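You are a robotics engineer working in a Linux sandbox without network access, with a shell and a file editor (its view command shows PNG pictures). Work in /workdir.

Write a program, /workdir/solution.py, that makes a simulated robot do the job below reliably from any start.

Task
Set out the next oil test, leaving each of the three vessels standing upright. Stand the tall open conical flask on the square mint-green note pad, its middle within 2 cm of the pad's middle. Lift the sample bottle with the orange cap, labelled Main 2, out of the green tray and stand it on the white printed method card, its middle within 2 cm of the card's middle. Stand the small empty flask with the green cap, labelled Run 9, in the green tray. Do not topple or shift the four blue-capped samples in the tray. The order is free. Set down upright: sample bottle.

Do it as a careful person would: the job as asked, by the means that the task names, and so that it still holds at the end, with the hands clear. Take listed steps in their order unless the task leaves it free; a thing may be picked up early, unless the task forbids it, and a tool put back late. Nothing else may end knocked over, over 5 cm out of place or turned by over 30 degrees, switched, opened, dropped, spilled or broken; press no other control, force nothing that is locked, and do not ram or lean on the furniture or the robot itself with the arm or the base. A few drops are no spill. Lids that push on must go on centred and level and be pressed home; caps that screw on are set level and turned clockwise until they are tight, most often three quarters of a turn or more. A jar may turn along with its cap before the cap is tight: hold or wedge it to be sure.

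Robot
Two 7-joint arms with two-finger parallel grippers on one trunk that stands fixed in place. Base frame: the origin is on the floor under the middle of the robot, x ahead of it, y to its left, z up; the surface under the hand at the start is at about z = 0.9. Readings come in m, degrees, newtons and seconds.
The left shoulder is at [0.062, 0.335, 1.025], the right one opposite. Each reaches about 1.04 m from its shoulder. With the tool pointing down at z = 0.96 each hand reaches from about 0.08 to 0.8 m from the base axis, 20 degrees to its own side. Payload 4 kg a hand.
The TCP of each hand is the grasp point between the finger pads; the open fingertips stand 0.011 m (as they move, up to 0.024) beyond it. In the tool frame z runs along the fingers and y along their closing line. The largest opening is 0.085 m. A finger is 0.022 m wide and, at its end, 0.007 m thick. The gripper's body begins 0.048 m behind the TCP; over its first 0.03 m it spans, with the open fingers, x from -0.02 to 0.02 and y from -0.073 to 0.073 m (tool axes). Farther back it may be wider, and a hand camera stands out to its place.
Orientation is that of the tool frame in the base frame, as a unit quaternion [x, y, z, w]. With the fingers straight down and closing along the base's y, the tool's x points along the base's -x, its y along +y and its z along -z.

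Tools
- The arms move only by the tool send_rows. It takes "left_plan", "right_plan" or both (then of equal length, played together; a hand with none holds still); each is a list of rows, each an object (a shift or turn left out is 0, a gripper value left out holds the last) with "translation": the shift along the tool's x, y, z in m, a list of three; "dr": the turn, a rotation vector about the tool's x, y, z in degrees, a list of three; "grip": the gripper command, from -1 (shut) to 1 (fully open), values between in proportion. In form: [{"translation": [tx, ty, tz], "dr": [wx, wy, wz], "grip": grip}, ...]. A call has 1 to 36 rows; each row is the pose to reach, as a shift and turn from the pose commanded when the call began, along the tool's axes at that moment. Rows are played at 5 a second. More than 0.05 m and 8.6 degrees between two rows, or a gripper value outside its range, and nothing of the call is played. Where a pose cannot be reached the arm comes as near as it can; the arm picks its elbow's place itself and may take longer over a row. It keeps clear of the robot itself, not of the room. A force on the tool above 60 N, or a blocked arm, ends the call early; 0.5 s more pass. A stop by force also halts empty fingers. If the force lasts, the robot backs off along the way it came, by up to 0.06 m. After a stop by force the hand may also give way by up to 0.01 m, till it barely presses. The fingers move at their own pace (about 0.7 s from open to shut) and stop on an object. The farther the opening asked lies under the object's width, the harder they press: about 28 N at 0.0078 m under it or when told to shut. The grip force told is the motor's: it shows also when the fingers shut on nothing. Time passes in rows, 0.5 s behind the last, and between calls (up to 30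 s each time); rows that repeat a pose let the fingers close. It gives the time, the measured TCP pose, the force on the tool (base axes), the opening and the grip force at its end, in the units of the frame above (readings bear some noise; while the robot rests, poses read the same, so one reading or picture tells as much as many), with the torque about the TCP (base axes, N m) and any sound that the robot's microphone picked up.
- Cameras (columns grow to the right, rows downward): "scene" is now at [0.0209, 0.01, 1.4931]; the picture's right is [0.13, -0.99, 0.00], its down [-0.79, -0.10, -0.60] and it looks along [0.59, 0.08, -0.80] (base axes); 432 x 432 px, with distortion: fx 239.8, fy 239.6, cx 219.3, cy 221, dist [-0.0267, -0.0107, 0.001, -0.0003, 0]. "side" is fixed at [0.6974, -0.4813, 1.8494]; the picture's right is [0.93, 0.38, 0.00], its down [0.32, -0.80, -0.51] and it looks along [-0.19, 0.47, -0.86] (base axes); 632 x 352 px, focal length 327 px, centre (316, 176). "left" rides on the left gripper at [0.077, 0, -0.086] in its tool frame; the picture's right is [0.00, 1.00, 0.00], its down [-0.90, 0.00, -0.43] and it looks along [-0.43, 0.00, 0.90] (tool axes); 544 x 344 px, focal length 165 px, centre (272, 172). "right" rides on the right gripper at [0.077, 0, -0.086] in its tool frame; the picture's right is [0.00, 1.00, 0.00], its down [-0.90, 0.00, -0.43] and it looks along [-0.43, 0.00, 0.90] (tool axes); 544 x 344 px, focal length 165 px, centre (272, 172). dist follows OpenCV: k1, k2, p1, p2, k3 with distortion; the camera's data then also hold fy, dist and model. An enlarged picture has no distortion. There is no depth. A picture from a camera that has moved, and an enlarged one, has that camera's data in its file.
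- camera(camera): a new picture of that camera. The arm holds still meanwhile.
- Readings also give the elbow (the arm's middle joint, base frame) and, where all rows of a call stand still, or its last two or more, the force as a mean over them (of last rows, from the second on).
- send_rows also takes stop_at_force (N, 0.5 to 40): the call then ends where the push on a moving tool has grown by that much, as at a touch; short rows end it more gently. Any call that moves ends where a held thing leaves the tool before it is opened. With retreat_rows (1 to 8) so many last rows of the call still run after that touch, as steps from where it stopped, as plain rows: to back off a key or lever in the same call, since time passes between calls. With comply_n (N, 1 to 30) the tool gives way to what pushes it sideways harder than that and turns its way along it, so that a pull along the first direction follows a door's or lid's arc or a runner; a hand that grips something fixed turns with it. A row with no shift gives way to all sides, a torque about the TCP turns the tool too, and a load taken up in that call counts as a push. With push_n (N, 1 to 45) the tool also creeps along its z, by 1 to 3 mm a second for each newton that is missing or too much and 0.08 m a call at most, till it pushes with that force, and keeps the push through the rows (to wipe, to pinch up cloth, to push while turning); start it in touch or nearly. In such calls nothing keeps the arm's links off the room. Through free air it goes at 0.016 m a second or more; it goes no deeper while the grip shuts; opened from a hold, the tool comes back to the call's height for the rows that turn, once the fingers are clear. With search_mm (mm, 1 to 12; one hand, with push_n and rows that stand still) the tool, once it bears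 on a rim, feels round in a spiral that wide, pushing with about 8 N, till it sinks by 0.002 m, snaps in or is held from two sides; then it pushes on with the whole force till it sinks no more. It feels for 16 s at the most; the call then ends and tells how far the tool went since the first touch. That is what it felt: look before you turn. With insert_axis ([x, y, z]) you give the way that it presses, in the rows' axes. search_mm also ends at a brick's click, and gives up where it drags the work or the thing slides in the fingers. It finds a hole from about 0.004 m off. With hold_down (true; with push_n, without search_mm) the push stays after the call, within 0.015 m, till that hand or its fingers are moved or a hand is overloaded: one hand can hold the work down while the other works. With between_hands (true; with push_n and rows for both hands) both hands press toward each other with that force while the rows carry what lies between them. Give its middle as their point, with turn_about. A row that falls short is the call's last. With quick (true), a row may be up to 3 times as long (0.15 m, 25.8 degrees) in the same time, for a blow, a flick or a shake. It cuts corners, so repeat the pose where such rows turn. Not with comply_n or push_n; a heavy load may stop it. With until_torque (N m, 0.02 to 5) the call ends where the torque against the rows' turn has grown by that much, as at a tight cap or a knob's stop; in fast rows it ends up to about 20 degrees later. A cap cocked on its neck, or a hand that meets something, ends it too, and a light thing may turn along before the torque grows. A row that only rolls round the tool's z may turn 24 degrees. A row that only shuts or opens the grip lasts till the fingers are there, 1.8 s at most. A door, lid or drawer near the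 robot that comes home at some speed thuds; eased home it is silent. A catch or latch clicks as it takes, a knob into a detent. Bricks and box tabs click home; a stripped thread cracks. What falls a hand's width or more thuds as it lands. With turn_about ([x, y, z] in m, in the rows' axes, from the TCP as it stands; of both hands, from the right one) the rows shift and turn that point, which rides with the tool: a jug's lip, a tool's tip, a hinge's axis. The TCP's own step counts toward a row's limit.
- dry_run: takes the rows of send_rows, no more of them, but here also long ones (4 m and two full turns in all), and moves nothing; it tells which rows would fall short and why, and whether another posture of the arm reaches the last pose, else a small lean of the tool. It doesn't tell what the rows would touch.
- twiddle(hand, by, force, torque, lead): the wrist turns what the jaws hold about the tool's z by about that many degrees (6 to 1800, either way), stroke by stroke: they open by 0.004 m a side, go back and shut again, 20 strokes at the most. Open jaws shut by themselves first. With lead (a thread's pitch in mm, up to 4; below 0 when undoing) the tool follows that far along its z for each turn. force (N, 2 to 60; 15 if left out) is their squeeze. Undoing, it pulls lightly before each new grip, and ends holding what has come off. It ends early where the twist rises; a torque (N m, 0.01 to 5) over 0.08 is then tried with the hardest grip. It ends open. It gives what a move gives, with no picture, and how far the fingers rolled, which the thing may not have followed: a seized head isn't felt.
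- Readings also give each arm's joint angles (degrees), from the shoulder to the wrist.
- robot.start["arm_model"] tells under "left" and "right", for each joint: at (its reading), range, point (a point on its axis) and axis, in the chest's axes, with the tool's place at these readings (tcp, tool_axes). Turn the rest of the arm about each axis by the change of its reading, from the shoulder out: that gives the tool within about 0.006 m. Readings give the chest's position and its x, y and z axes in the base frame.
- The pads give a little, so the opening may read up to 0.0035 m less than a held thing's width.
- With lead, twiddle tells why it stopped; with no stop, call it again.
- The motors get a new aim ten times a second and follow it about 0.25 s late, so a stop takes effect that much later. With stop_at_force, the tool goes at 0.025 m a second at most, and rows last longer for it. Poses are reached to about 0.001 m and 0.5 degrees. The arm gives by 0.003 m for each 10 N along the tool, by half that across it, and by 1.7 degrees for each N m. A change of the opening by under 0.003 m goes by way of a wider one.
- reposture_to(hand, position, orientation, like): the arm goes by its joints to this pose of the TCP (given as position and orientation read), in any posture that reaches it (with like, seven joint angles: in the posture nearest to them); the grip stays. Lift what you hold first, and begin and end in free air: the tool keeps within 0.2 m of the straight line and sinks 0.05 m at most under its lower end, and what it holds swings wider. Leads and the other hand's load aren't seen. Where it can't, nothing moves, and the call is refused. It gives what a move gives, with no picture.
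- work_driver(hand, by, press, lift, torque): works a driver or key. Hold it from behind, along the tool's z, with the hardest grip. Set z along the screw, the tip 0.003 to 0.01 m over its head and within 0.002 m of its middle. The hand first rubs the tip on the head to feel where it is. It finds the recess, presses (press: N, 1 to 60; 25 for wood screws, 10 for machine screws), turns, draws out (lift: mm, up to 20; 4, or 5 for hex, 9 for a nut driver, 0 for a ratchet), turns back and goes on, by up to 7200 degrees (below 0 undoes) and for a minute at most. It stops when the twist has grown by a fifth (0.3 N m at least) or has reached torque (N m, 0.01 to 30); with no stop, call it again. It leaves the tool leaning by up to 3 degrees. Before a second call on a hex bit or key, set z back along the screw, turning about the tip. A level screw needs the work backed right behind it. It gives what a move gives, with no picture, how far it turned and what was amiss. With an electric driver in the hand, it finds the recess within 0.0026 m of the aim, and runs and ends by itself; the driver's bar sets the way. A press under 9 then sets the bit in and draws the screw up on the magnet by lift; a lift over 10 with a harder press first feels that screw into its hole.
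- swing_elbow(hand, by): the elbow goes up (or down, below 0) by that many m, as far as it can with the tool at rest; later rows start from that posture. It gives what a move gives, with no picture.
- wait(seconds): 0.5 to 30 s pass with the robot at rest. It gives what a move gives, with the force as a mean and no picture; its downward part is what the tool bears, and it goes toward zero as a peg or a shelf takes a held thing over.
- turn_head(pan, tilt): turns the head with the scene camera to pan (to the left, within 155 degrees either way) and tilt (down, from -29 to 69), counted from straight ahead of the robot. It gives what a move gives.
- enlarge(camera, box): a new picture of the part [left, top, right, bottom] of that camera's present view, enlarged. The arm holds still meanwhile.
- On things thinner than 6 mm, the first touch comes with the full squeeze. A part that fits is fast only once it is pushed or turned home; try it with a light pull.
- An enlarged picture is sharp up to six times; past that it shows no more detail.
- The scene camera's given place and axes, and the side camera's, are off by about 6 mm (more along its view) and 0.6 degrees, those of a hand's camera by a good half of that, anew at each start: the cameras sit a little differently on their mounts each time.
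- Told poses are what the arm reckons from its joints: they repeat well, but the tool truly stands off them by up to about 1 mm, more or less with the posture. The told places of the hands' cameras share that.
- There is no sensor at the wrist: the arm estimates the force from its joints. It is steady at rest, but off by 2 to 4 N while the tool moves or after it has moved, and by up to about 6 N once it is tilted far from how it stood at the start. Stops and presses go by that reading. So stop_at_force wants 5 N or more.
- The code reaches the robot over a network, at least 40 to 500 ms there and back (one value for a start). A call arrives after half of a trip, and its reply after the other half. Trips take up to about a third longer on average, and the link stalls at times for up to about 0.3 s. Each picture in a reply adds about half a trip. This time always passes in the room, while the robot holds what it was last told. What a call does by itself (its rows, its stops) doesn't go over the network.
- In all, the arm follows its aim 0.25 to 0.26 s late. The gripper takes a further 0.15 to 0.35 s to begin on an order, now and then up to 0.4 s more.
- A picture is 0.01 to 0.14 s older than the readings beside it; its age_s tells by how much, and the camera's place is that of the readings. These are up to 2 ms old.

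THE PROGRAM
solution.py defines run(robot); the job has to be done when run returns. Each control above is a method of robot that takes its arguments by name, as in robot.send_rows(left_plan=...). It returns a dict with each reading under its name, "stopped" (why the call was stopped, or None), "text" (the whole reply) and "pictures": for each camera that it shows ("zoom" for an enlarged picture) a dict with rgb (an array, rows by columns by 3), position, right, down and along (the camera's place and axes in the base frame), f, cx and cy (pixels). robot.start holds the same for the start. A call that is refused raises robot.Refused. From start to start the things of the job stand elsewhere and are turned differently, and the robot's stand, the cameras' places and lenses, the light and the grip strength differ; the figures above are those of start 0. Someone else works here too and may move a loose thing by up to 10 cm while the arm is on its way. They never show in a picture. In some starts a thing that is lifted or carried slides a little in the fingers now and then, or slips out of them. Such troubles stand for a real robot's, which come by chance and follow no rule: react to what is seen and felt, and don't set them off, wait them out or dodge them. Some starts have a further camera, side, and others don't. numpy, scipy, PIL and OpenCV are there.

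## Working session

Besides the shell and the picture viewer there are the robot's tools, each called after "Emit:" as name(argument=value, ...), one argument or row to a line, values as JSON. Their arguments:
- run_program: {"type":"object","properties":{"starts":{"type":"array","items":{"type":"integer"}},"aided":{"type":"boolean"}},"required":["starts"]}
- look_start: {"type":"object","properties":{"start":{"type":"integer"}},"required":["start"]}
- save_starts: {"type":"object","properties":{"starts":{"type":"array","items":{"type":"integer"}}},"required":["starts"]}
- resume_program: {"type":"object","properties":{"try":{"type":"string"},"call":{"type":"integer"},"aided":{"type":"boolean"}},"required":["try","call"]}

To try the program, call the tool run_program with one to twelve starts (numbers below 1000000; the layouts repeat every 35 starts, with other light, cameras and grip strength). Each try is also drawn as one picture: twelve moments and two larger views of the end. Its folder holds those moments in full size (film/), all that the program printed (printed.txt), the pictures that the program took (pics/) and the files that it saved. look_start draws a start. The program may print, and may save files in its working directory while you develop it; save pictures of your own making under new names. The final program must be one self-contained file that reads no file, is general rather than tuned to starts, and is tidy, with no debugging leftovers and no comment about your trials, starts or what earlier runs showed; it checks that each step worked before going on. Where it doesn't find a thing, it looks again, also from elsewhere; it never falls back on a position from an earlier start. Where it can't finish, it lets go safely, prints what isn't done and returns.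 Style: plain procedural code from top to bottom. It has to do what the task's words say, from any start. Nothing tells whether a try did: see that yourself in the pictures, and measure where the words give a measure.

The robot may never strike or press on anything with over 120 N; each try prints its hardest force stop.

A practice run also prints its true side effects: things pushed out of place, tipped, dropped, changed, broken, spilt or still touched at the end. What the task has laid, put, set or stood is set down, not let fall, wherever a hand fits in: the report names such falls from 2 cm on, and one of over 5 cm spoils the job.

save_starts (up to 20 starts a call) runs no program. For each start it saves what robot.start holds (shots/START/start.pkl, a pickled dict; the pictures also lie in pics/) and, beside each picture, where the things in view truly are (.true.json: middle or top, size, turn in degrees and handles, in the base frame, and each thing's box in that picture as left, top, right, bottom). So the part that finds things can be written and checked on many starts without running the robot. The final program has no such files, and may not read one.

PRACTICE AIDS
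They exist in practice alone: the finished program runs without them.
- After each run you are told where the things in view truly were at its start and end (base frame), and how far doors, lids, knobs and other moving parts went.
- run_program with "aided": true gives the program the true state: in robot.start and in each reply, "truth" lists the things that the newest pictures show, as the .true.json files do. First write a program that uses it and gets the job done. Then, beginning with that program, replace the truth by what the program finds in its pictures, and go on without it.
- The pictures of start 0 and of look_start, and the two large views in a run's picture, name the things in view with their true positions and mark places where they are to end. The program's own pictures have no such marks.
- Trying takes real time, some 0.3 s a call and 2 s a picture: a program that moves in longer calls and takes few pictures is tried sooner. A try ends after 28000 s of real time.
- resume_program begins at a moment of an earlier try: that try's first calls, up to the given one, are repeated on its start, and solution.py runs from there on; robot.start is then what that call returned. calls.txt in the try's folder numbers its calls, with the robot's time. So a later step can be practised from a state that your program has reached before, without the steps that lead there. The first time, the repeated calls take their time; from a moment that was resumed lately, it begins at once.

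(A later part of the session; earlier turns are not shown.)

Emit:
run_program(
  starts=[700,701,702,703,704,705,706,707,708,709,710,734],
)

```text
start 700: the program ran to its end; ended at 203 s after 200 calls; force stops 0; side effects: none; picture: runs/018_start700/film.png
truly, at the start (base frame, m): conical flask middle [0.43, 0.322, 0.972], turned -53.0 degrees; mint note pad middle [0.426, 0.161, 0.904], turned 19.0 degrees; sample bottle middle [0.812, -0.246, 0.942], turned -135.0 degrees; method card middle [0.636, -0.213, 0.9], turned -93.0 degrees; sample flask middle [0.33, -0.2, 0.945], turned -90.0 degrees; green tray top [0.805, -0.169, 0.903], turned -90.0 degrees; sample flask middle [0.778, -0.095, 0.949], turned -132.0 degrees; sample flask middle [0.843, -0.187, 0.949], turned -128.0 degrees; sample bottle middle [0.76, -0.164, 0.942], turned -128.0 degrees; sample bottle middle [0.742, -0.215, 0.942], turned -140.0 degrees; screw cap middle [0.33, -0.2, 0.985], turned -90.0 degrees; blue shop towel middle [0.52, -0.093, 0.9], its own corners [[0.448, 0.04, 0.902], [0.456, -0.23, 0.9], [0.591, -0.226, 0.9], [0.583, 0.044, 0.9]], 100% lying open; steel hose barb middle [0.545, -0.099, 0.914], turned -90.0 degrees; centring ring middle [0.573, -0.116, 0.905], turned -90.0 degrees; white blanking plug middle [0.557, -0.072, 0.911], turned -90.0 degrees; mantle heat switch middle [0.538, 0.177, 0.964], turned to -0.0 degrees (shut 0.0, open 24.0)
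truly, at the end (base frame, m): conical flask middle [0.427, 0.162, 0.98], turned -77.0 degrees; mint note pad middle [0.426, 0.161, 0.904], turned 19.0 degrees; sample bottle middle [0.639, -0.215, 0.939], turned -130.0 degrees; method card middle [0.636, -0.213, 0.9], turned -92.0 degrees; sample flask middle [0.861, -0.113, 0.949], turned -152.0 degrees; green tray top [0.805, -0.169, 0.903], turned -90.0 degrees; sample flask middle [0.778, -0.094, 0.949], turned -132.0 degrees; sample flask middle [0.843, -0.186, 0.949], turned -128.0 degrees; sample bottle middle [0.76, -0.163, 0.942], turned -128.0 degrees; sample bottle middle [0.742, -0.214, 0.942], turned -140.0 degrees; stirrer dial middle [0.531, 0.232, 0.965], turned to 0.0 degrees (shut 0.0, open 270.0); cork ring middle [0.55, -0.45, 0.915], turned -90.0 degrees; black joint clamp middle [0.63, 0.41, 1.133], turned to 0.0 degrees (shut 0.0, open 100.0); mantle heat switch middle [0.538, 0.177, 0.964], turned to -0.0 degrees (shut 0.0, open 24.0); big flange clamp middle [0.663, 0.262, 1.243], turned to -0.0 degrees (shut 0.0, open 60.0); steel elbow middle [0.676, 0.22, 1.216], turned -90.0 degrees
truly, parts that move: mantle heat switch turns from 0 (shut) to 24 (open) degrees: -0 at the start, -0 to -0 on the way, -0 at the end; stirrer dial turns from 0 (shut) to 270 (open) degrees: 0 at the start, 0 to 0 on the way, 0 at the end; black joint clamp turns from 0 (shut) to 100 (open) degrees: 0 at the start, 0 to 0 on the way, 0 at the end; joint clamp lock screw turns from 0 (shut) to 180 (open) degrees: 0 at the start, 0 to 0 on the way, 0 at the end; big flange clamp turns from 0 (shut) to 60 (open) degrees: -0 at the start, -0 to -0 on the way, -0 at the end
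All three vessels are set out.

start 701: the program ran to its end; ended at 159 s after 205 calls; force stops 0; side effects: none; picture: runs/018_start701/film.png
truly, at the start (base frame, m): conical flask middle [0.288, 0.232, 0.972], turned -27.0 degrees; mint note pad middle [0.286, -0.01, 0.904], turned -5.0 degrees; sample bottle middle [0.812, -0.246, 0.942], turned -135.0 degrees; method card middle [0.636, -0.213, 0.9], turned -93.0 degrees; sample flask middle [0.33, -0.2, 0.945], turned -90.0 degrees; sample flask middle [0.778, -0.095, 0.949], turned -132.0 degrees; sample flask middle [0.843, -0.187, 0.949], turned -128.0 degrees; sample bottle middle [0.76, -0.164, 0.942], turned -128.0 degrees; sample bottle middle [0.742, -0.215, 0.942], turned -140.0 degrees; mantle heat switch middle [0.538, 0.177, 0.964], turned to -0.0 degrees (shut 0.0, open 24.0); screw cap middle [0.33, -0.2, 0.985], turned -90.0 degrees; stirrer dial middle [0.531, 0.232, 0.965], turned to 0.0 degrees (shut 0.0, open 270.0); boiling flask middle [0.676, 0.188, 1.081], turned -90.0 degrees; steel elbow middle [0.676, 0.22, 1.216], turned -90.0 degrees; heating mantle middle [0.684, 0.205, 0.999], turned -90.0 degrees; white blanking plug middle [0.557, -0.072, 0.911], turned -90.0 degrees
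truly, at the end (base frame, m): conical flask middle [0.283, -0.01, 0.98], turned -60.0 degrees; mint note pad middle [0.286, -0.01, 0.904], turned -5.0 degrees; sample bottle middle [0.638, -0.214, 0.939], turned -130.0 degrees; method card middle [0.637, -0.214, 0.9], turned -92.0 degrees; sample flask middle [0.862, -0.114, 0.949], turned -151.0 degrees; sample flask middle [0.778, -0.095, 0.949], turned -132.0 degrees; sample flask middle [0.843, -0.187, 0.949], turned -128.0 degrees; sample bottle middle [0.76, -0.164, 0.942], turned -128.0 degrees; sample bottle middle [0.742, -0.215, 0.942], turned -140.0 degrees; joint clamp lock screw middle [0.622, 0.388, 1.134], turned to 0.0 degrees (shut 0.0, open 180.0); stirrer dial middle [0.531, 0.232, 0.965], turned to 0.0 degrees (shut 0.0, open 270.0); cork ring middle [0.55, -0.45, 0.915], turned -90.0 degrees; black joint clamp middle [0.63, 0.41, 1.133], turned to 0.0 degrees (shut 0.0, open 100.0); mantle heat switch middle [0.538, 0.177, 0.964], turned to -0.0 degrees (shut 0.0, open 24.0); big flange clamp middle [0.663, 0.262, 1.243], turned to -0.0 degrees (shut 0.0, open 60.0); steel elbow middle [0.676, 0.22, 1.216], turned -90.0 degrees
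truly, parts that move: mantle heat switch turns from 0 (shut) to 24 (open) degrees: -0 at the start, -0 to -0 on the way, -0 at the end; stirrer dial turns from 0 (shut) to 270 (open) degrees: 0 at the start, 0 to 0 on the way, 0 at the end; big flange clamp turns from 0 (shut) to 60 (open) degrees: -0 at the start, -0 to -0 on the way, -0 at the end; joint clamp lock screw turns from 0 (shut) to 180 (open) degrees: 0 at the start, 0 to 0 on the way, 0 at the end; black joint clamp turns from 0 (shut) to 100 (open) degrees: 0 at the start, 0 to 0 on the way, 0 at the end
All three vessels are set out.

start 702: the program ran to its end; ended at 186 s after 240 calls; force stops 0; side effects: none; picture: runs/018_start702/film.png
truly, at the start (base frame, m): conical flask middle [0.29, 0.306, 0.972], turned -157.0 degrees; mint note pad middle [0.293, 0.045, 0.904], turned 141.0 degrees; sample bottle middle [0.812, -0.246, 0.942], turned -135.0 degrees; method card middle [0.636, -0.214, 0.9], turned -93.0 degrees; sample flask middle [0.33, -0.2, 0.945], turned -90.0 degrees; green tray top [0.805, -0.169, 0.903], turned -90.0 degrees; sample flask middle [0.778, -0.095, 0.949], turned -132.0 degrees; sample flask middle [0.843, -0.187, 0.949], turned -128.0 degrees; sample bottle middle [0.76, -0.164, 0.942], turned -128.0 degrees; sample bottle middle [0.742, -0.215, 0.942], turned -140.0 degrees; screw cap middle [0.33, -0.2, 0.985], turned -90.0 degrees; mantle heat switch middle [0.538, 0.176, 0.964], turned to -0.0 degrees (shut 0.0, open 24.0); stirrer dial middle [0.531, 0.231, 0.965], turned to 0.0 degrees (shut 0.0, open 270.0); boiling flask middle [0.676, 0.187, 1.081], turned -90.0 degrees; steel elbow middle [0.676, 0.22, 1.216], turned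 -90.0 degrees; blue shop towel middle [0.52, -0.093, 0.9], its own corners [[0.448, 0.04, 0.902], [0.456, -0.23, 0.9], [0.591, -0.226, 0.9], [0.583, 0.044, 0.9]], 100% lying open
truly, at the end (base frame, m): conical flask middle [0.294, 0.046, 0.98], turned 60.0 degrees; mint note pad middle [0.293, 0.045, 0.904], turned 141.0 degrees; sample bottle middle [0.635, -0.21, 0.939], turned -130.0 degrees; method card middle [0.636, -0.214, 0.9], turned -92.0 degrees; sample flask middle [0.859, -0.114, 0.949], turned -151.0 degrees; green tray top [0.805, -0.169, 0.903], turned -90.0 degrees; sample flask middle [0.778, -0.095, 0.949], turned -132.0 degrees; sample flask middle [0.843, -0.187, 0.949], turned -128.0 degrees; sample bottle middle [0.76, -0.164, 0.942], turned -128.0 degrees; sample bottle middle [0.742, -0.215, 0.942], turned -140.0 degrees; stirrer dial middle [0.531, 0.231, 0.965], turned to 0.0 degrees (shut 0.0, open 270.0); joint clamp lock screw middle [0.622, 0.387, 1.134], turned to 0.0 degrees (shut 0.0, open 180.0); cork ring middle [0.55, -0.45, 0.915], turned -90.0 degrees; black joint clamp middle [0.63, 0.41, 1.133], turned to 0.0 degrees (shut 0.0, open 100.0); mantle heat switch middle [0.538, 0.176, 0.964], turned to -0.0 degrees (shut 0.0, open 24.0); big flange clamp middle [0.663, 0.262, 1.243], turned to -0.0 degrees (shut 0.0, open 60.0)
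truly, parts that move: mantle heat switch turns from 0 (shut) to 24 (open) degrees: -0 at the start, -0 to -0 on the way, -0 at the end; stirrer dial turns from 0 (shut) to 270 (open) degrees: 0 at the start, 0 to 0 on the way, 0 at the end; black joint clamp turns from 0 (shut) to 100 (open) degrees: 0 at the start, 0 to 0 on the way, 0 at the end; big flange clamp turns from 0 (shut) to 60 (open) degrees: -0 at the start, -0 to -0 on the way, -0 at the end; joint clamp lock screw turns from 0 (shut) to 180 (open) degrees: 0 at the start, 0 to 0 on the way, 0 at the end
conical flask: it slipped out of the fingers
All three vessels are set out.

start 703: the program ran to its end; ended at 172 s after 198 calls; force stops 0; side effects: none; picture: runs/018_start703/film.png
truly, at the start (base frame, m): conical flask middle [0.319, 0.325, 0.972], turned 163.0 degrees; mint note pad middle [0.358, -0.093, 0.904], turned 163.0 degrees; sample bottle middle [0.812, -0.246, 0.942], turned -135.0 degrees; method card middle [0.636, -0.214, 0.9], turned -93.0 degrees; sample flask middle [0.33, -0.2, 0.945], turned -90.0 degrees; green tray top [0.805, -0.169, 0.903], turned -90.0 degrees; sample flask middle [0.778, -0.095, 0.949], turned -132.0 degrees; sample flask middle [0.843, -0.187, 0.949], turned -128.0 degrees; sample bottle middle [0.76, -0.164, 0.942], turned -128.0 degrees; sample bottle middle [0.742, -0.215, 0.942], turned -140.0 degrees; screw cap middle [0.33, -0.2, 0.985], turned -90.0 degrees; mantle heat switch middle [0.538, 0.176, 0.964], turned to -0.0 degrees (shut 0.0, open 24.0); stirrer dial middle [0.531, 0.231, 0.965], turned to 0.0 degrees (shut 0.0, open 270.0); blue shop towel middle [0.52, -0.093, 0.9], its own corners [[0.448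, 0.04, 0.902], [0.456, -0.23, 0.9], [0.591, -0.226, 0.9], [0.583, 0.044, 0.9]], 100% lying open; white blanking plug middle [0.557, -0.073, 0.911], turned -90.0 degrees; boiling flask middle [0.676, 0.187, 1.081], turned -90.0 degrees
truly, at the end (base frame, m): conical flask middle [0.358, -0.095, 0.98], turned 110.0 degrees; mint note pad middle [0.358, -0.093, 0.904], turned 163.0 degrees; sample bottle middle [0.637, -0.214, 0.939], turned -130.0 degrees; method card middle [0.637, -0.214, 0.9], turned -93.0 degrees; sample flask middle [0.858, -0.115, 0.949], turned -140.0 degrees; green tray top [0.805, -0.169, 0.903], turned -90.0 degrees; sample flask middle [0.778, -0.095, 0.949], turned -132.0 degrees; sample flask middle [0.843, -0.187, 0.949], turned -128.0 degrees; sample bottle middle [0.76, -0.164, 0.942], turned -128.0 degrees; sample bottle middle [0.742, -0.215, 0.942], turned -140.0 degrees; joint clamp lock screw middle [0.622, 0.387, 1.134], turned to 0.0 degrees (shut 0.0, open 180.0); stirrer dial middle [0.531, 0.231, 0.965], turned to 0.0 degrees (shut 0.0, open 270.0); cork ring middle [0.55, -0.45, 0.915], turned -90.0 degrees; black joint clamp middle [0.63, 0.41, 1.133], turned to 0.0 degrees (shut 0.0, open 100.0); mantle heat switch middle [0.538, 0.176, 0.964], turned to -0.0 degrees (shut 0.0, open 24.0); big flange clamp middle [0.663, 0.262, 1.243], turned to -0.0 degrees (shut 0.0, open 60.0)
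truly, parts that move: mantle heat switch turns from 0 (shut) to 24 (open) degrees: -0 at the start, -0 to -0 on the way, -0 at the end; stirrer dial turns from 0 (shut) to 270 (open) degrees: 0 at the start, 0 to 0 on the way, 0 at the end; big flange clamp turns from 0 (shut) to 60 (open) degrees: -0 at the start, -0 to -0 on the way, -0 at the end; black joint clamp turns from 0 (shut) to 100 (open) degrees: 0 at the start, 0 to 0 on the way, 0 at the end; joint clamp lock screw turns from 0 (shut) to 180 (open) degrees: 0 at the start, 0 to 0 on the way, 0 at the end
All three vessels are set out.

start 704: the program ran to its end; ended at 203 s after 209 calls; force stops 0; side effects: none; picture: runs/018_start704/film.png
truly, at the start (base frame, m): conical flask middle [0.315, 0.161, 0.972], turned -23.0 degrees; mint note pad middle [0.287, -0.019, 0.904], turned 58.0 degrees; sample bottle middle [0.812, -0.246, 0.942], turned -135.0 degrees; method card middle [0.636, -0.214, 0.9], turned -93.0 degrees; sample flask middle [0.33, -0.2, 0.945], turned -90.0 degrees; green tray top [0.805, -0.169, 0.903], turned -90.0 degrees; sample flask middle [0.778, -0.095, 0.949], turned -132.0 degrees; sample flask middle [0.843, -0.187, 0.949], turned -128.0 degrees; sample bottle middle [0.76, -0.164, 0.942], turned -128.0 degrees; sample bottle middle [0.742, -0.215, 0.942], turned -140.0 degrees; screw cap middle [0.33, -0.2, 0.985], turned -90.0 degrees; mantle heat switch middle [0.538, 0.176, 0.964], turned to -0.0 degrees (shut 0.0, open 24.0); stirrer dial middle [0.531, 0.231, 0.965], turned to 0.0 degrees (shut 0.0, open 270.0); boiling flask middle [0.676, 0.187, 1.081], turned -90.0 degrees; steel elbow middle [0.676, 0.22, 1.216], turned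 -90.0 degrees; white blanking plug middle [0.557, -0.073, 0.911], turned -90.0 degrees
truly, at the end (base frame, m): conical flask middle [0.286, -0.016, 0.98], turned -44.0 degrees; mint note pad middle [0.287, -0.019, 0.904], turned 58.0 degrees; sample bottle middle [0.638, -0.214, 0.939], turned -130.0 degrees; method card middle [0.637, -0.213, 0.9], turned -92.0 degrees; sample flask middle [0.855, -0.113, 0.949], turned -152.0 degrees; green tray top [0.805, -0.169, 0.903], turned -90.0 degrees; sample flask middle [0.778, -0.095, 0.949], turned -132.0 degrees; sample flask middle [0.843, -0.187, 0.949], turned -128.0 degrees; sample bottle middle [0.76, -0.164, 0.942], turned -128.0 degrees; sample bottle middle [0.742, -0.215, 0.942], turned -140.0 degrees; stirrer dial middle [0.531, 0.231, 0.965], turned to 0.0 degrees (shut 0.0, open 270.0); cork ring middle [0.55, -0.45, 0.915], turned -90.0 degrees; black joint clamp middle [0.63, 0.41, 1.133], turned to 0.0 degrees (shut 0.0, open 100.0); mantle heat switch middle [0.538, 0.176, 0.964], turned to -0.0 degrees (shut 0.0, open 24.0); big flange clamp middle [0.663, 0.262, 1.243], turned to -0.0 degrees (shut 0.0, open 60.0); steel elbow middle [0.676, 0.22, 1.216], turned -90.0 degrees
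truly, parts that move: mantle heat switch turns from 0 (shut) to 24 (open) degrees: -0 at the start, -0 to -0 on the way, -0 at the end; stirrer dial turns from 0 (shut) to 270 (open) degrees: 0 at the start, 0 to 0 on the way, 0 at the end; big flange clamp turns from 0 (shut) to 60 (open) degrees: -0 at the start, -0 to -0 on the way, -0 at the end; black joint clamp turns from 0 (shut) to 100 (open) degrees: 0 at the start, 0 to 0 on the way, 0 at the end; joint clamp lock screw turns from 0 (shut) to 180 (open) degrees: 0 at the start, 0 to 0 on the way, 0 at the end
All three vessels are set out.

start 705: the program ran to its end; ended at 185 s after 217 calls; force stops 0; side effects: none; picture: runs/018_start705/film.png
truly, at the start (base frame, m): conical flask middle [0.406, 0.057, 0.972], turned 164.0 degrees; mint note pad middle [0.433, -0.084, 0.904], turned 85.0 degrees; sample bottle middle [0.912, -0.246, 0.942], turned -135.0 degrees; method card middle [0.736, -0.214, 0.9], turned -93.0 degrees; sample flask middle [0.43, -0.2, 0.945], turned -90.0 degrees; green tray top [0.905, -0.169, 0.903], turned -90.0 degrees; sample flask middle [0.878, -0.095, 0.949], turned -132.0 degrees; sample flask middle [0.943, -0.187, 0.949], turned -128.0 degrees; sample bottle middle [0.86, -0.164, 0.942], turned -128.0 degrees; sample bottle middle [0.842, -0.215, 0.942], turned -140.0 degrees; screw cap middle [0.43, -0.2, 0.985], turned -90.0 degrees; mantle heat switch middle [0.638, 0.176, 0.964], turned to -0.0 degrees (shut 0.0, open 24.0); stirrer dial middle [0.631, 0.231, 0.965], turned to 0.0 degrees (shut 0.0, open 270.0); blue shop towel middle [0.62, -0.093, 0.9], its own corners [[0.548, 0.04, 0.902], [0.556, -0.23, 0.9], [0.691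, -0.226, 0.9], [0.683, 0.044, 0.9]], 100% lying open; white blanking plug middle [0.657, -0.073, 0.911], turned -90.0 degrees; steel hose barb middle [0.645, -0.099, 0.914], turned -90.0 degrees
truly, at the end (base frame, m): conical flask middle [0.432, -0.08, 0.98], turned 155.0 degrees; mint note pad middle [0.433, -0.084, 0.904], turned 85.0 degrees; sample bottle middle [0.739, -0.214, 0.939], turned -131.0 degrees; method card middle [0.737, -0.214, 0.9], turned -93.0 degrees; sample flask middle [0.959, -0.117, 0.949], turned -146.0 degrees; green tray top [0.905, -0.169, 0.903], turned -90.0 degrees; sample flask middle [0.878, -0.095, 0.949], turned -132.0 degrees; sample flask middle [0.943, -0.187, 0.949], turned -128.0 degrees; sample bottle middle [0.86, -0.164, 0.942], turned -128.0 degrees; sample bottle middle [0.842, -0.215, 0.942], turned -140.0 degrees; cork ring middle [0.65, -0.45, 0.915], turned -90.0 degrees; stirrer dial middle [0.631, 0.231, 0.965], turned to 0.0 degrees (shut 0.0, open 270.0); mantle heat switch middle [0.638, 0.176, 0.964], turned to -0.0 degrees (shut 0.0, open 24.0); black joint clamp middle [0.73, 0.41, 1.133], turned to 0.0 degrees (shut 0.0, open 100.0); lab beaker middle [0.73, -0.67, 0.947], turned -60.0 degrees; big flange clamp middle [0.763, 0.262, 1.243], turned to -0.0 degrees (shut 0.0, open 60.0)
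truly, parts that move: mantle heat switch turns from 0 (shut) to 24 (open) degrees: -0 at the start, -0 to -0 on the way, -0 at the end; stirrer dial turns from 0 (shut) to 270 (open) degrees: 0 at the start, 0 to 0 on the way, 0 at the end; black joint clamp turns from 0 (shut) to 100 (open) degrees: 0 at the start, 0 to 0 on the way, 0 at the end; big flange clamp turns from 0 (shut) to 60 (open) degrees: -0 at the start, -0 to -0 on the way, -0 at the end; joint clamp lock screw turns from 0 (shut) to 180 (open) degrees: 0 at the start, 0 to 0 on the way, 0 at the end
All three vessels are set out.

start 706: the program ran to its end; ended at 146 s after 201 calls; force stops 0; side effects: none; picture: runs/018_start706/film.png
truly, at the start (base frame, m): conical flask middle [0.402, 0.166, 0.972], turned -14.0 degrees; mint note pad middle [0.377, 0.019, 0.904], turned 175.0 degrees; sample bottle middle [0.812, -0.196, 0.942], turned -135.0 degrees; method card middle [0.636, -0.163, 0.9], turned -93.0 degrees; sample flask middle [0.33, -0.15, 0.945], turned -90.0 degrees; green tray top [0.805, -0.119, 0.903], turned -90.0 degrees; sample flask middle [0.778, -0.045, 0.949], turned -132.0 degrees; sample flask middle [0.843, -0.137, 0.949], turned -128.0 degrees; sample bottle middle [0.76, -0.114, 0.942], turned -128.0 degrees; sample bottle middle [0.742, -0.165, 0.942], turned -140.0 degrees; screw cap middle [0.33, -0.15, 0.985], turned -90.0 degrees; mantle heat switch middle [0.538, 0.227, 0.964], turned to -0.0 degrees (shut 0.0, open 24.0); stirrer dial middle [0.531, 0.282, 0.965], turned to 0.0 degrees (shut 0.0, open 270.0); white blanking plug middle [0.557, -0.022, 0.911], turned -90.0 degrees; blue shop towel middle [0.52, -0.043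, 0.9], its own corners [[0.448, 0.09, 0.902], [0.456, -0.18, 0.9], [0.591, -0.176, 0.9], [0.583, 0.094, 0.9]], 100% lying open; steel hose barb middle [0.545, -0.049, 0.914], turned -90.0 degrees
truly, at the end (base frame, m): conical flask middle [0.377, 0.021, 0.98], turned -32.0 degrees; mint note pad middle [0.377, 0.019, 0.904], turned 175.0 degrees; sample bottle middle [0.635, -0.161, 0.939], turned -129.0 degrees; method card middle [0.636, -0.164, 0.9], turned -93.0 degrees; sample flask middle [0.855, -0.064, 0.949], turned -145.0 degrees; green tray top [0.806, -0.119, 0.903], turned -90.0 degrees; sample flask middle [0.779, -0.045, 0.949], turned -132.0 degrees; sample flask middle [0.844, -0.137, 0.949], turned -128.0 degrees; sample bottle middle [0.76, -0.114, 0.942], turned -128.0 degrees; sample bottle middle [0.742, -0.165, 0.942], turned -140.0 degrees; stirrer dial middle [0.531, 0.282, 0.965], turned to 0.0 degrees (shut 0.0, open 270.0); mantle heat switch middle [0.538, 0.227, 0.964], turned to -0.0 degrees (shut 0.0, open 24.0); cork ring middle [0.55, -0.4, 0.915], turned -90.0 degrees; joint clamp lock screw middle [0.622, 0.438, 1.134], turned to 0.0 degrees (shut 0.0, open 180.0); big flange clamp middle [0.663, 0.312, 1.243], turned to -0.0 degrees (shut 0.0, open 60.0); black joint clamp middle [0.63, 0.46, 1.133], turned to 0.0 degrees (shut 0.0, open 100.0)
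truly, parts that move: mantle heat switch turns from 0 (shut) to 24 (open) degrees: -0 at the start, -0 to -0 on the way, -0 at the end; stirrer dial turns from 0 (shut) to 270 (open) degrees: 0 at the start, 0 to 0 on the way, 0 at the end; big flange clamp turns from 0 (shut) to 60 (open) degrees: -0 at the start, -0 to -0 on the way, -0 at the end; joint clamp lock screw turns from 0 (shut) to 180 (open) degrees: 0 at the start, 0 to 0 on the way, 0 at the end; black joint clamp turns from 0 (shut) to 100 (open) degrees: 0 at the start, 0 to 0 on the way, 0 at the end
All three vessels are set out.

start 707: the program ran to its end; ended at 202 s after 208 calls; force stops 0; side effects: none; picture: runs/018_start707/film.png
truly, at the start (base frame, m): conical flask middle [0.359, 0.088, 0.972], turned -119.0 degrees; mint note pad middle [0.297, -0.152, 0.904], turned -176.0 degrees; sample bottle middle [0.812, -0.346, 0.942], turned -135.0 degrees; method card middle [0.636, -0.313, 0.9], turned -93.0 degrees; sample flask middle [0.33, -0.3, 0.945], turned -90.0 degrees; sample flask middle [0.778, -0.195, 0.949], turned -132.0 degrees; sample flask middle [0.843, -0.287, 0.949], turned -128.0 degrees; sample bottle middle [0.76, -0.264, 0.942], turned -128.0 degrees; sample bottle middle [0.742, -0.315, 0.942], turned -140.0 degrees; steel elbow middle [0.676, 0.12, 1.216], turned -90.0 degrees; screw cap middle [0.33, -0.3, 0.985], turned -90.0 degrees; big flange clamp middle [0.663, 0.162, 1.243], turned to -0.0 degrees (shut 0.0, open 60.0); mantle heat switch middle [0.538, 0.077, 0.964], turned to -0.0 degrees (shut 0.0, open 24.0); boiling flask middle [0.676, 0.088, 1.081], turned -90.0 degrees; stirrer dial middle [0.531, 0.132, 0.965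], turned to 0.0 degrees (shut 0.0, open 270.0); cork ring middle [0.55, -0.55, 0.915], turned -90.0 degrees
truly, at the end (base frame, m): conical flask middle [0.299, -0.15, 0.98], turned -143.0 degrees; mint note pad middle [0.297, -0.152, 0.904], turned -176.0 degrees; sample bottle middle [0.637, -0.316, 0.939], turned -132.0 degrees; method card middle [0.637, -0.314, 0.9], turned -92.0 degrees; sample flask middle [0.858, -0.215, 0.949], turned -140.0 degrees; sample flask middle [0.778, -0.195, 0.949], turned -132.0 degrees; sample flask middle [0.843, -0.287, 0.949], turned -128.0 degrees; sample bottle middle [0.76, -0.264, 0.942], turned -128.0 degrees; sample bottle middle [0.742, -0.315, 0.942], turned -140.0 degrees; joint clamp lock screw middle [0.622, 0.288, 1.134], turned to 0.0 degrees (shut 0.0, open 180.0); black joint clamp middle [0.63, 0.31, 1.133], turned to 0.0 degrees (shut 0.0, open 100.0); cork ring middle [0.55, -0.55, 0.915], turned -90.0 degrees; stirrer dial middle [0.531, 0.132, 0.965], turned to 0.0 degrees (shut 0.0, open 270.0); receiving flask middle [0.667, 0.307, 1.059], turned -90.0 degrees; big flange clamp middle [0.663, 0.162, 1.243], turned to -0.0 degrees (shut 0.0, open 60.0); screw cap middle [0.637, -0.316, 0.971], turned -132.0 degrees
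truly, parts that move: big flange clamp turns from 0 (shut) to 60 (open) degrees: -0 at the start, -0 to -0 on the way, -0 at the end; mantle heat switch turns from 0 (shut) to 24 (open) degrees: -0 at the start, -0 to -0 on the way, -0 at the end; stirrer dial turns from 0 (shut) to 270 (open) degrees: 0 at the start, 0 to 0 on the way, 0 at the end; joint clamp lock screw turns from 0 (shut) to 180 (open) degrees: 0 at the start, 0 to 0 on the way, 0 at the end; black joint clamp turns from 0 (shut) to 100 (open) degrees: 0 at the start, 0 to 0 on the way, 0 at the end
All three vessels are set out.

start 708: the program ran to its end; ended at 139 s after 205 calls; force stops 0; side effects: none; picture: runs/018_start708/film.png
truly, at the start (base frame, m): conical flask middle [0.368, 0.258, 0.972], turned 35.0 degrees; mint note pad middle [0.397, 0.037, 0.904], turned -149.0 degrees; sample bottle middle [0.862, -0.296, 0.942], turned -135.0 degrees; method card middle [0.686, -0.264, 0.9], turned -93.0 degrees; sample flask middle [0.38, -0.25, 0.945], turned -90.0 degrees; sample flask middle [0.828, -0.145, 0.949], turned -132.0 degrees; sample flask middle [0.893, -0.237, 0.949], turned -128.0 degrees; sample bottle middle [0.81, -0.214, 0.942], turned -128.0 degrees; sample bottle middle [0.792, -0.265, 0.942], turned -140.0 degrees; screw cap middle [0.38, -0.25, 0.985], turned -90.0 degrees; blue shop towel middle [0.569, -0.143, 0.9], its own corners [[0.498, -0.01, 0.902], [0.506, -0.28, 0.9], [0.641, -0.276, 0.9], [0.633, -0.006, 0.9]], 100% lying open; mantle heat switch middle [0.588, 0.126, 0.964], turned to -0.0 degrees (shut 0.0, open 24.0); steel hose barb middle [0.595, -0.149, 0.914], turned -90.0 degrees; stirrer dial middle [0.581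, 0.181, 0.965], turned to 0.0 degrees (shut 0.0, open 270.0); white blanking plug middle [0.607, -0.123, 0.911], turned -90.0 degrees; centring ring middle [0.623, -0.166, 0.905], turned -90.0 degrees
truly, at the end (base frame, m): conical flask middle [0.399, 0.038, 0.98], turned 9.0 degrees; mint note pad middle [0.397, 0.037, 0.904], turned -149.0 degrees; sample bottle middle [0.688, -0.262, 0.939], turned -131.0 degrees; method card middle [0.687, -0.264, 0.9], turned -93.0 degrees; sample flask middle [0.913, -0.164, 0.949], turned -143.0 degrees; sample flask middle [0.828, -0.145, 0.949], turned -132.0 degrees; sample flask middle [0.893, -0.237, 0.949], turned -128.0 degrees; sample bottle middle [0.81, -0.214, 0.942], turned -128.0 degrees; sample bottle middle [0.792, -0.265, 0.942], turned -140.0 degrees; cork ring middle [0.6, -0.5, 0.915], turned -90.0 degrees; stirrer dial middle [0.581, 0.181, 0.965], turned to 0.0 degrees (shut 0.0, open 270.0); black joint clamp middle [0.68, 0.36, 1.133], turned to 0.0 degrees (shut 0.0, open 100.0); mantle heat switch middle [0.588, 0.126, 0.964], turned to -0.0 degrees (shut 0.0, open 24.0); big flange clamp middle [0.713, 0.212, 1.243], turned to -0.0 degrees (shut 0.0, open 60.0); receiving flask middle [0.717, 0.357, 1.059], turned -90.0 degrees; steel elbow middle [0.726, 0.17, 1.216], turned -90.0 degrees
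truly, parts that move: mantle heat switch turns from 0 (shut) to 24 (open) degrees: -0 at the start, -0 to -0 on the way, -0 at the end; stirrer dial turns from 0 (shut) to 270 (open) degrees: 0 at the start, 0 to 0 on the way, 0 at the end; black joint clamp turns from 0 (shut) to 100 (open) degrees: 0 at the start, 0 to 0 on the way, 0 at the end; big flange clamp turns from 0 (shut) to 60 (open) degrees: -0 at the start, -0 to -0 on the way, -0 at the end; joint clamp lock screw turns from 0 (shut) to 180 (open) degrees: 0 at the start, 0 to 0 on the way, 0 at the end
All three vessels are set out.

start 709: the program ran to its end; ended at 143 s after 205 calls; force stops 0; side effects: none; picture: runs/018_start709/film.png
truly, at the start (base frame, m): conical flask middle [0.284, 0.207, 0.972], turned 66.0 degrees; mint note pad middle [0.364, -0.031, 0.904], turned 107.0 degrees; sample bottle middle [0.812, -0.246, 0.942], turned -135.0 degrees; method card middle [0.636, -0.214, 0.9], turned -93.0 degrees; sample flask middle [0.33, -0.2, 0.945], turned -90.0 degrees; sample flask middle [0.778, -0.095, 0.949], turned -132.0 degrees; sample flask middle [0.843, -0.187, 0.949], turned -128.0 degrees; sample bottle middle [0.76, -0.164, 0.942], turned -128.0 degrees; sample bottle middle [0.742, -0.215, 0.942], turned -140.0 degrees; screw cap middle [0.33, -0.2, 0.985], turned -90.0 degrees; mantle heat switch middle [0.538, 0.176, 0.964], turned to -0.0 degrees (shut 0.0, open 24.0); stirrer dial middle [0.531, 0.231, 0.965], turned to 0.0 degrees (shut 0.0, open 270.0); blue shop towel middle [0.52, -0.093, 0.9], its own corners [[0.448, 0.04, 0.902], [0.456, -0.23, 0.9], [0.591, -0.226, 0.9], [0.583, 0.044, 0.9]], 100% lying open; white blanking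 plug middle [0.557, -0.073, 0.911], turned -90.0 degrees; steel hose barb middle [0.545, -0.099, 0.914], turned -90.0 degrees; boiling flask middle [0.676, 0.187, 1.081], turned -90.0 degrees
truly, at the end (base frame, m): conical flask middle [0.364, -0.029, 0.98], turned 45.0 degrees; mint note pad middle [0.364, -0.031, 0.904], turned 107.0 degrees; sample bottle middle [0.639, -0.212, 0.939], turned -129.0 degrees; method card middle [0.637, -0.213, 0.9], turned -92.0 degrees; sample flask middle [0.861, -0.115, 0.949], turned -153.0 degrees; sample flask middle [0.778, -0.095, 0.949], turned -132.0 degrees; sample flask middle [0.843, -0.187, 0.949], turned -128.0 degrees; sample bottle middle [0.76, -0.164, 0.942], turned -128.0 degrees; sample bottle middle [0.742, -0.215, 0.942], turned -140.0 degrees; stirrer dial middle [0.531, 0.231, 0.965], turned to 0.0 degrees (shut 0.0, open 270.0); cork ring middle [0.55, -0.45, 0.915], turned -90.0 degrees; black joint clamp middle [0.63, 0.41, 1.133], turned to 0.0 degrees (shut 0.0, open 100.0); mantle heat switch middle [0.538, 0.176, 0.964], turned to -0.0 degrees (shut 0.0, open 24.0); big flange clamp middle [0.663, 0.262, 1.243], turned to -0.0 degrees (shut 0.0, open 60.0); steel elbow middle [0.676, 0.22, 1.216], turned -90.0 degrees; lab beaker middle [0.63, -0.67, 0.947], turned -60.0 degrees
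truly, parts that move: mantle heat switch turns from 0 (shut) to 24 (open) degrees: -0 at the start, -0 to -0 on the way, -0 at the end; stirrer dial turns from 0 (shut) to 270 (open) degrees: 0 at the start, 0 to 0 on the way, 0 at the end; big flange clamp turns from 0 (shut) to 60 (open) degrees: -0 at the start, -0 to -0 on the way, -0 at the end; black joint clamp turns from 0 (shut) to 100 (open) degrees: 0 at the start, 0 to 0 on the way, 0 at the end; joint clamp lock screw turns from 0 (shut) to 180 (open) degrees: 0 at the start, 0 to 0 on the way, 0 at the end
All three vessels are set out.

start 710: the program ran to its end; ended at 257 s after 215 calls; force stops 0; side effects: none; picture: runs/018_start710/film.png
truly, at the start (base frame, m): conical flask middle [0.329, 0.101, 0.972], turned 83.0 degrees; mint note pad middle [0.273, -0.015, 0.904], turned 14.0 degrees; sample bottle middle [0.812, -0.346, 0.942], turned -135.0 degrees; method card middle [0.636, -0.314, 0.9], turned -93.0 degrees; sample flask middle [0.33, -0.3, 0.945], turned -90.0 degrees; sample flask middle [0.778, -0.195, 0.949], turned -132.0 degrees; sample flask middle [0.843, -0.287, 0.949], turned -128.0 degrees; sample bottle middle [0.76, -0.264, 0.942], turned -128.0 degrees; sample bottle middle [0.742, -0.315, 0.942], turned -140.0 degrees; mantle heat switch middle [0.538, 0.076, 0.964], turned to -0.0 degrees (shut 0.0, open 24.0); steel elbow middle [0.676, 0.12, 1.216], turned -90.0 degrees; boiling flask middle [0.676, 0.087, 1.081], turned -90.0 degrees; screw cap middle [0.33, -0.3, 0.985], turned -90.0 degrees; stirrer dial middle [0.531, 0.131, 0.965], turned to 0.0 degrees (shut 0.0, open 270.0); cork ring middle [0.55, -0.55, 0.915], turned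 -90.0 degrees; big flange clamp middle [0.663, 0.162, 1.243], turned to -0.0 degrees (shut 0.0, open 60.0)
truly, at the end (base frame, m): conical flask middle [0.274, -0.018, 0.98], turned 65.0 degrees; mint note pad middle [0.273, -0.015, 0.904], turned 14.0 degrees; sample bottle middle [0.638, -0.313, 0.939], turned -132.0 degrees; method card middle [0.636, -0.313, 0.9], turned -93.0 degrees; sample flask middle [0.858, -0.213, 0.949], turned -140.0 degrees; sample flask middle [0.778, -0.195, 0.949], turned -132.0 degrees; sample flask middle [0.843, -0.287, 0.949], turned -128.0 degrees; sample bottle middle [0.76, -0.264, 0.942], turned -128.0 degrees; sample bottle middle [0.742, -0.315, 0.942], turned -140.0 degrees; joint clamp lock screw middle [0.622, 0.287, 1.134], turned to 0.0 degrees (shut 0.0, open 180.0); black joint clamp middle [0.63, 0.31, 1.133], turned to 0.0 degrees (shut 0.0, open 100.0); cork ring middle [0.55, -0.55, 0.915], turned -90.0 degrees; stirrer dial middle [0.531, 0.131, 0.965], turned to 0.0 degrees (shut 0.0, open 270.0); receiving flask middle [0.667, 0.307, 1.059], turned -90.0 degrees; big flange clamp middle [0.663, 0.162, 1.243], turned to -0.0 degrees (shut 0.0, open 60.0); screw cap middle [0.638, -0.313, 0.971], turned -132.0 degrees
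truly, parts that move: mantle heat switch turns from 0 (shut) to 24 (open) degrees: -0 at the start, -0 to -0 on the way, -0 at the end; stirrer dial turns from 0 (shut) to 270 (open) degrees: 0 at the start, 0 to 0 on the way, 0 at the end; big flange clamp turns from 0 (shut) to 60 (open) degrees: -0 at the start, -0 to -0 on the way, -0 at the end; joint clamp lock screw turns from 0 (shut) to 180 (open) degrees: 0 at the start, 0 to 0 on the way, 0 at the end; black joint clamp turns from 0 (shut) to 100 (open) degrees: 0 at the start, 0 to 0 on the way, 0 at the end
All three vessels are set out.

start 734: the program ran to its end; ended at 263 s after 227 calls; force stops 0; side effects: none; picture: runs/018_start734/film.png
truly, at the start (base frame, m): conical flask middle [0.314, 0.159, 0.972], turned 89.0 degrees; mint note pad middle [0.422, 0.092, 0.904], turned -158.0 degrees; sample bottle middle [0.862, -0.096, 0.942], turned -135.0 degrees; method card middle [0.686, -0.064, 0.9], turned -93.0 degrees; sample flask middle [0.38, -0.05, 0.945], turned -90.0 degrees; green tray top [0.855, -0.019, 0.903], turned -90.0 degrees; sample flask middle [0.829, 0.055, 0.949], turned -132.0 degrees; sample flask middle [0.893, -0.037, 0.949], turned -128.0 degrees; sample bottle middle [0.81, -0.014, 0.942], turned -128.0 degrees; sample bottle middle [0.792, -0.065, 0.942], turned -140.0 degrees; screw cap middle [0.38, -0.05, 0.985], turned -90.0 degrees; cork ring middle [0.6, -0.3, 0.915], turned -90.0 degrees; blue shop towel middle [0.57, 0.057, 0.9], its own corners [[0.499, 0.19, 0.902], [0.506, -0.08, 0.9], [0.641, -0.076, 0.9], [0.633, 0.194, 0.9]], 100% lying open; mantle heat switch middle [0.588, 0.326, 0.964], turned to -0.0 degrees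 (shut 0.0, open 24.0); steel hose barb middle [0.595, 0.051, 0.914], turned -90.0 degrees; white blanking plug middle [0.607, 0.077, 0.911], turned -90.0 degrees
truly, at the end (base frame, m): conical flask middle [0.422, 0.091, 0.98], turned 89.0 degrees; mint note pad middle [0.422, 0.092, 0.904], turned -158.0 degrees; sample bottle middle [0.69, -0.066, 0.939], turned -128.0 degrees; method card middle [0.686, -0.063, 0.9], turned -92.0 degrees; sample flask middle [0.914, 0.036, 0.949], turned -149.0 degrees; green tray top [0.855, -0.019, 0.903], turned -90.0 degrees; sample flask middle [0.829, 0.055, 0.949], turned -132.0 degrees; sample flask middle [0.893, -0.037, 0.949], turned -128.0 degrees; sample bottle middle [0.81, -0.014, 0.942], turned -128.0 degrees; sample bottle middle [0.792, -0.065, 0.942], turned -140.0 degrees; mantle heat switch middle [0.588, 0.326, 0.964], turned to -0.0 degrees (shut 0.0, open 24.0); stirrer dial middle [0.581, 0.381, 0.965], turned to 0.0 degrees (shut 0.0, open 270.0); lab beaker middle [0.68, -0.52, 0.947], turned -60.0 degrees; cork ring middle [0.6, -0.3, 0.915], turned -90.0 degrees; steel elbow middle [0.726, 0.37, 1.216], turned -90.0 degrees; big flange clamp middle [0.713, 0.412, 1.243], turned to -0.0 degrees (shut 0.0, open 60.0)
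truly, parts that move: mantle heat switch turns from 0 (shut) to 24 (open) degrees: -0 at the start, -0 to -0 on the way, -0 at the end; stirrer dial turns from 0 (shut) to 270 (open) degrees: 0 at the start, 0 to 0 on the way, 0 at the end; big flange clamp turns from 0 (shut) to 60 (open) degrees: -0 at the start, -0 to -0 on the way, -0 at the end
All three vessels are set out.
```

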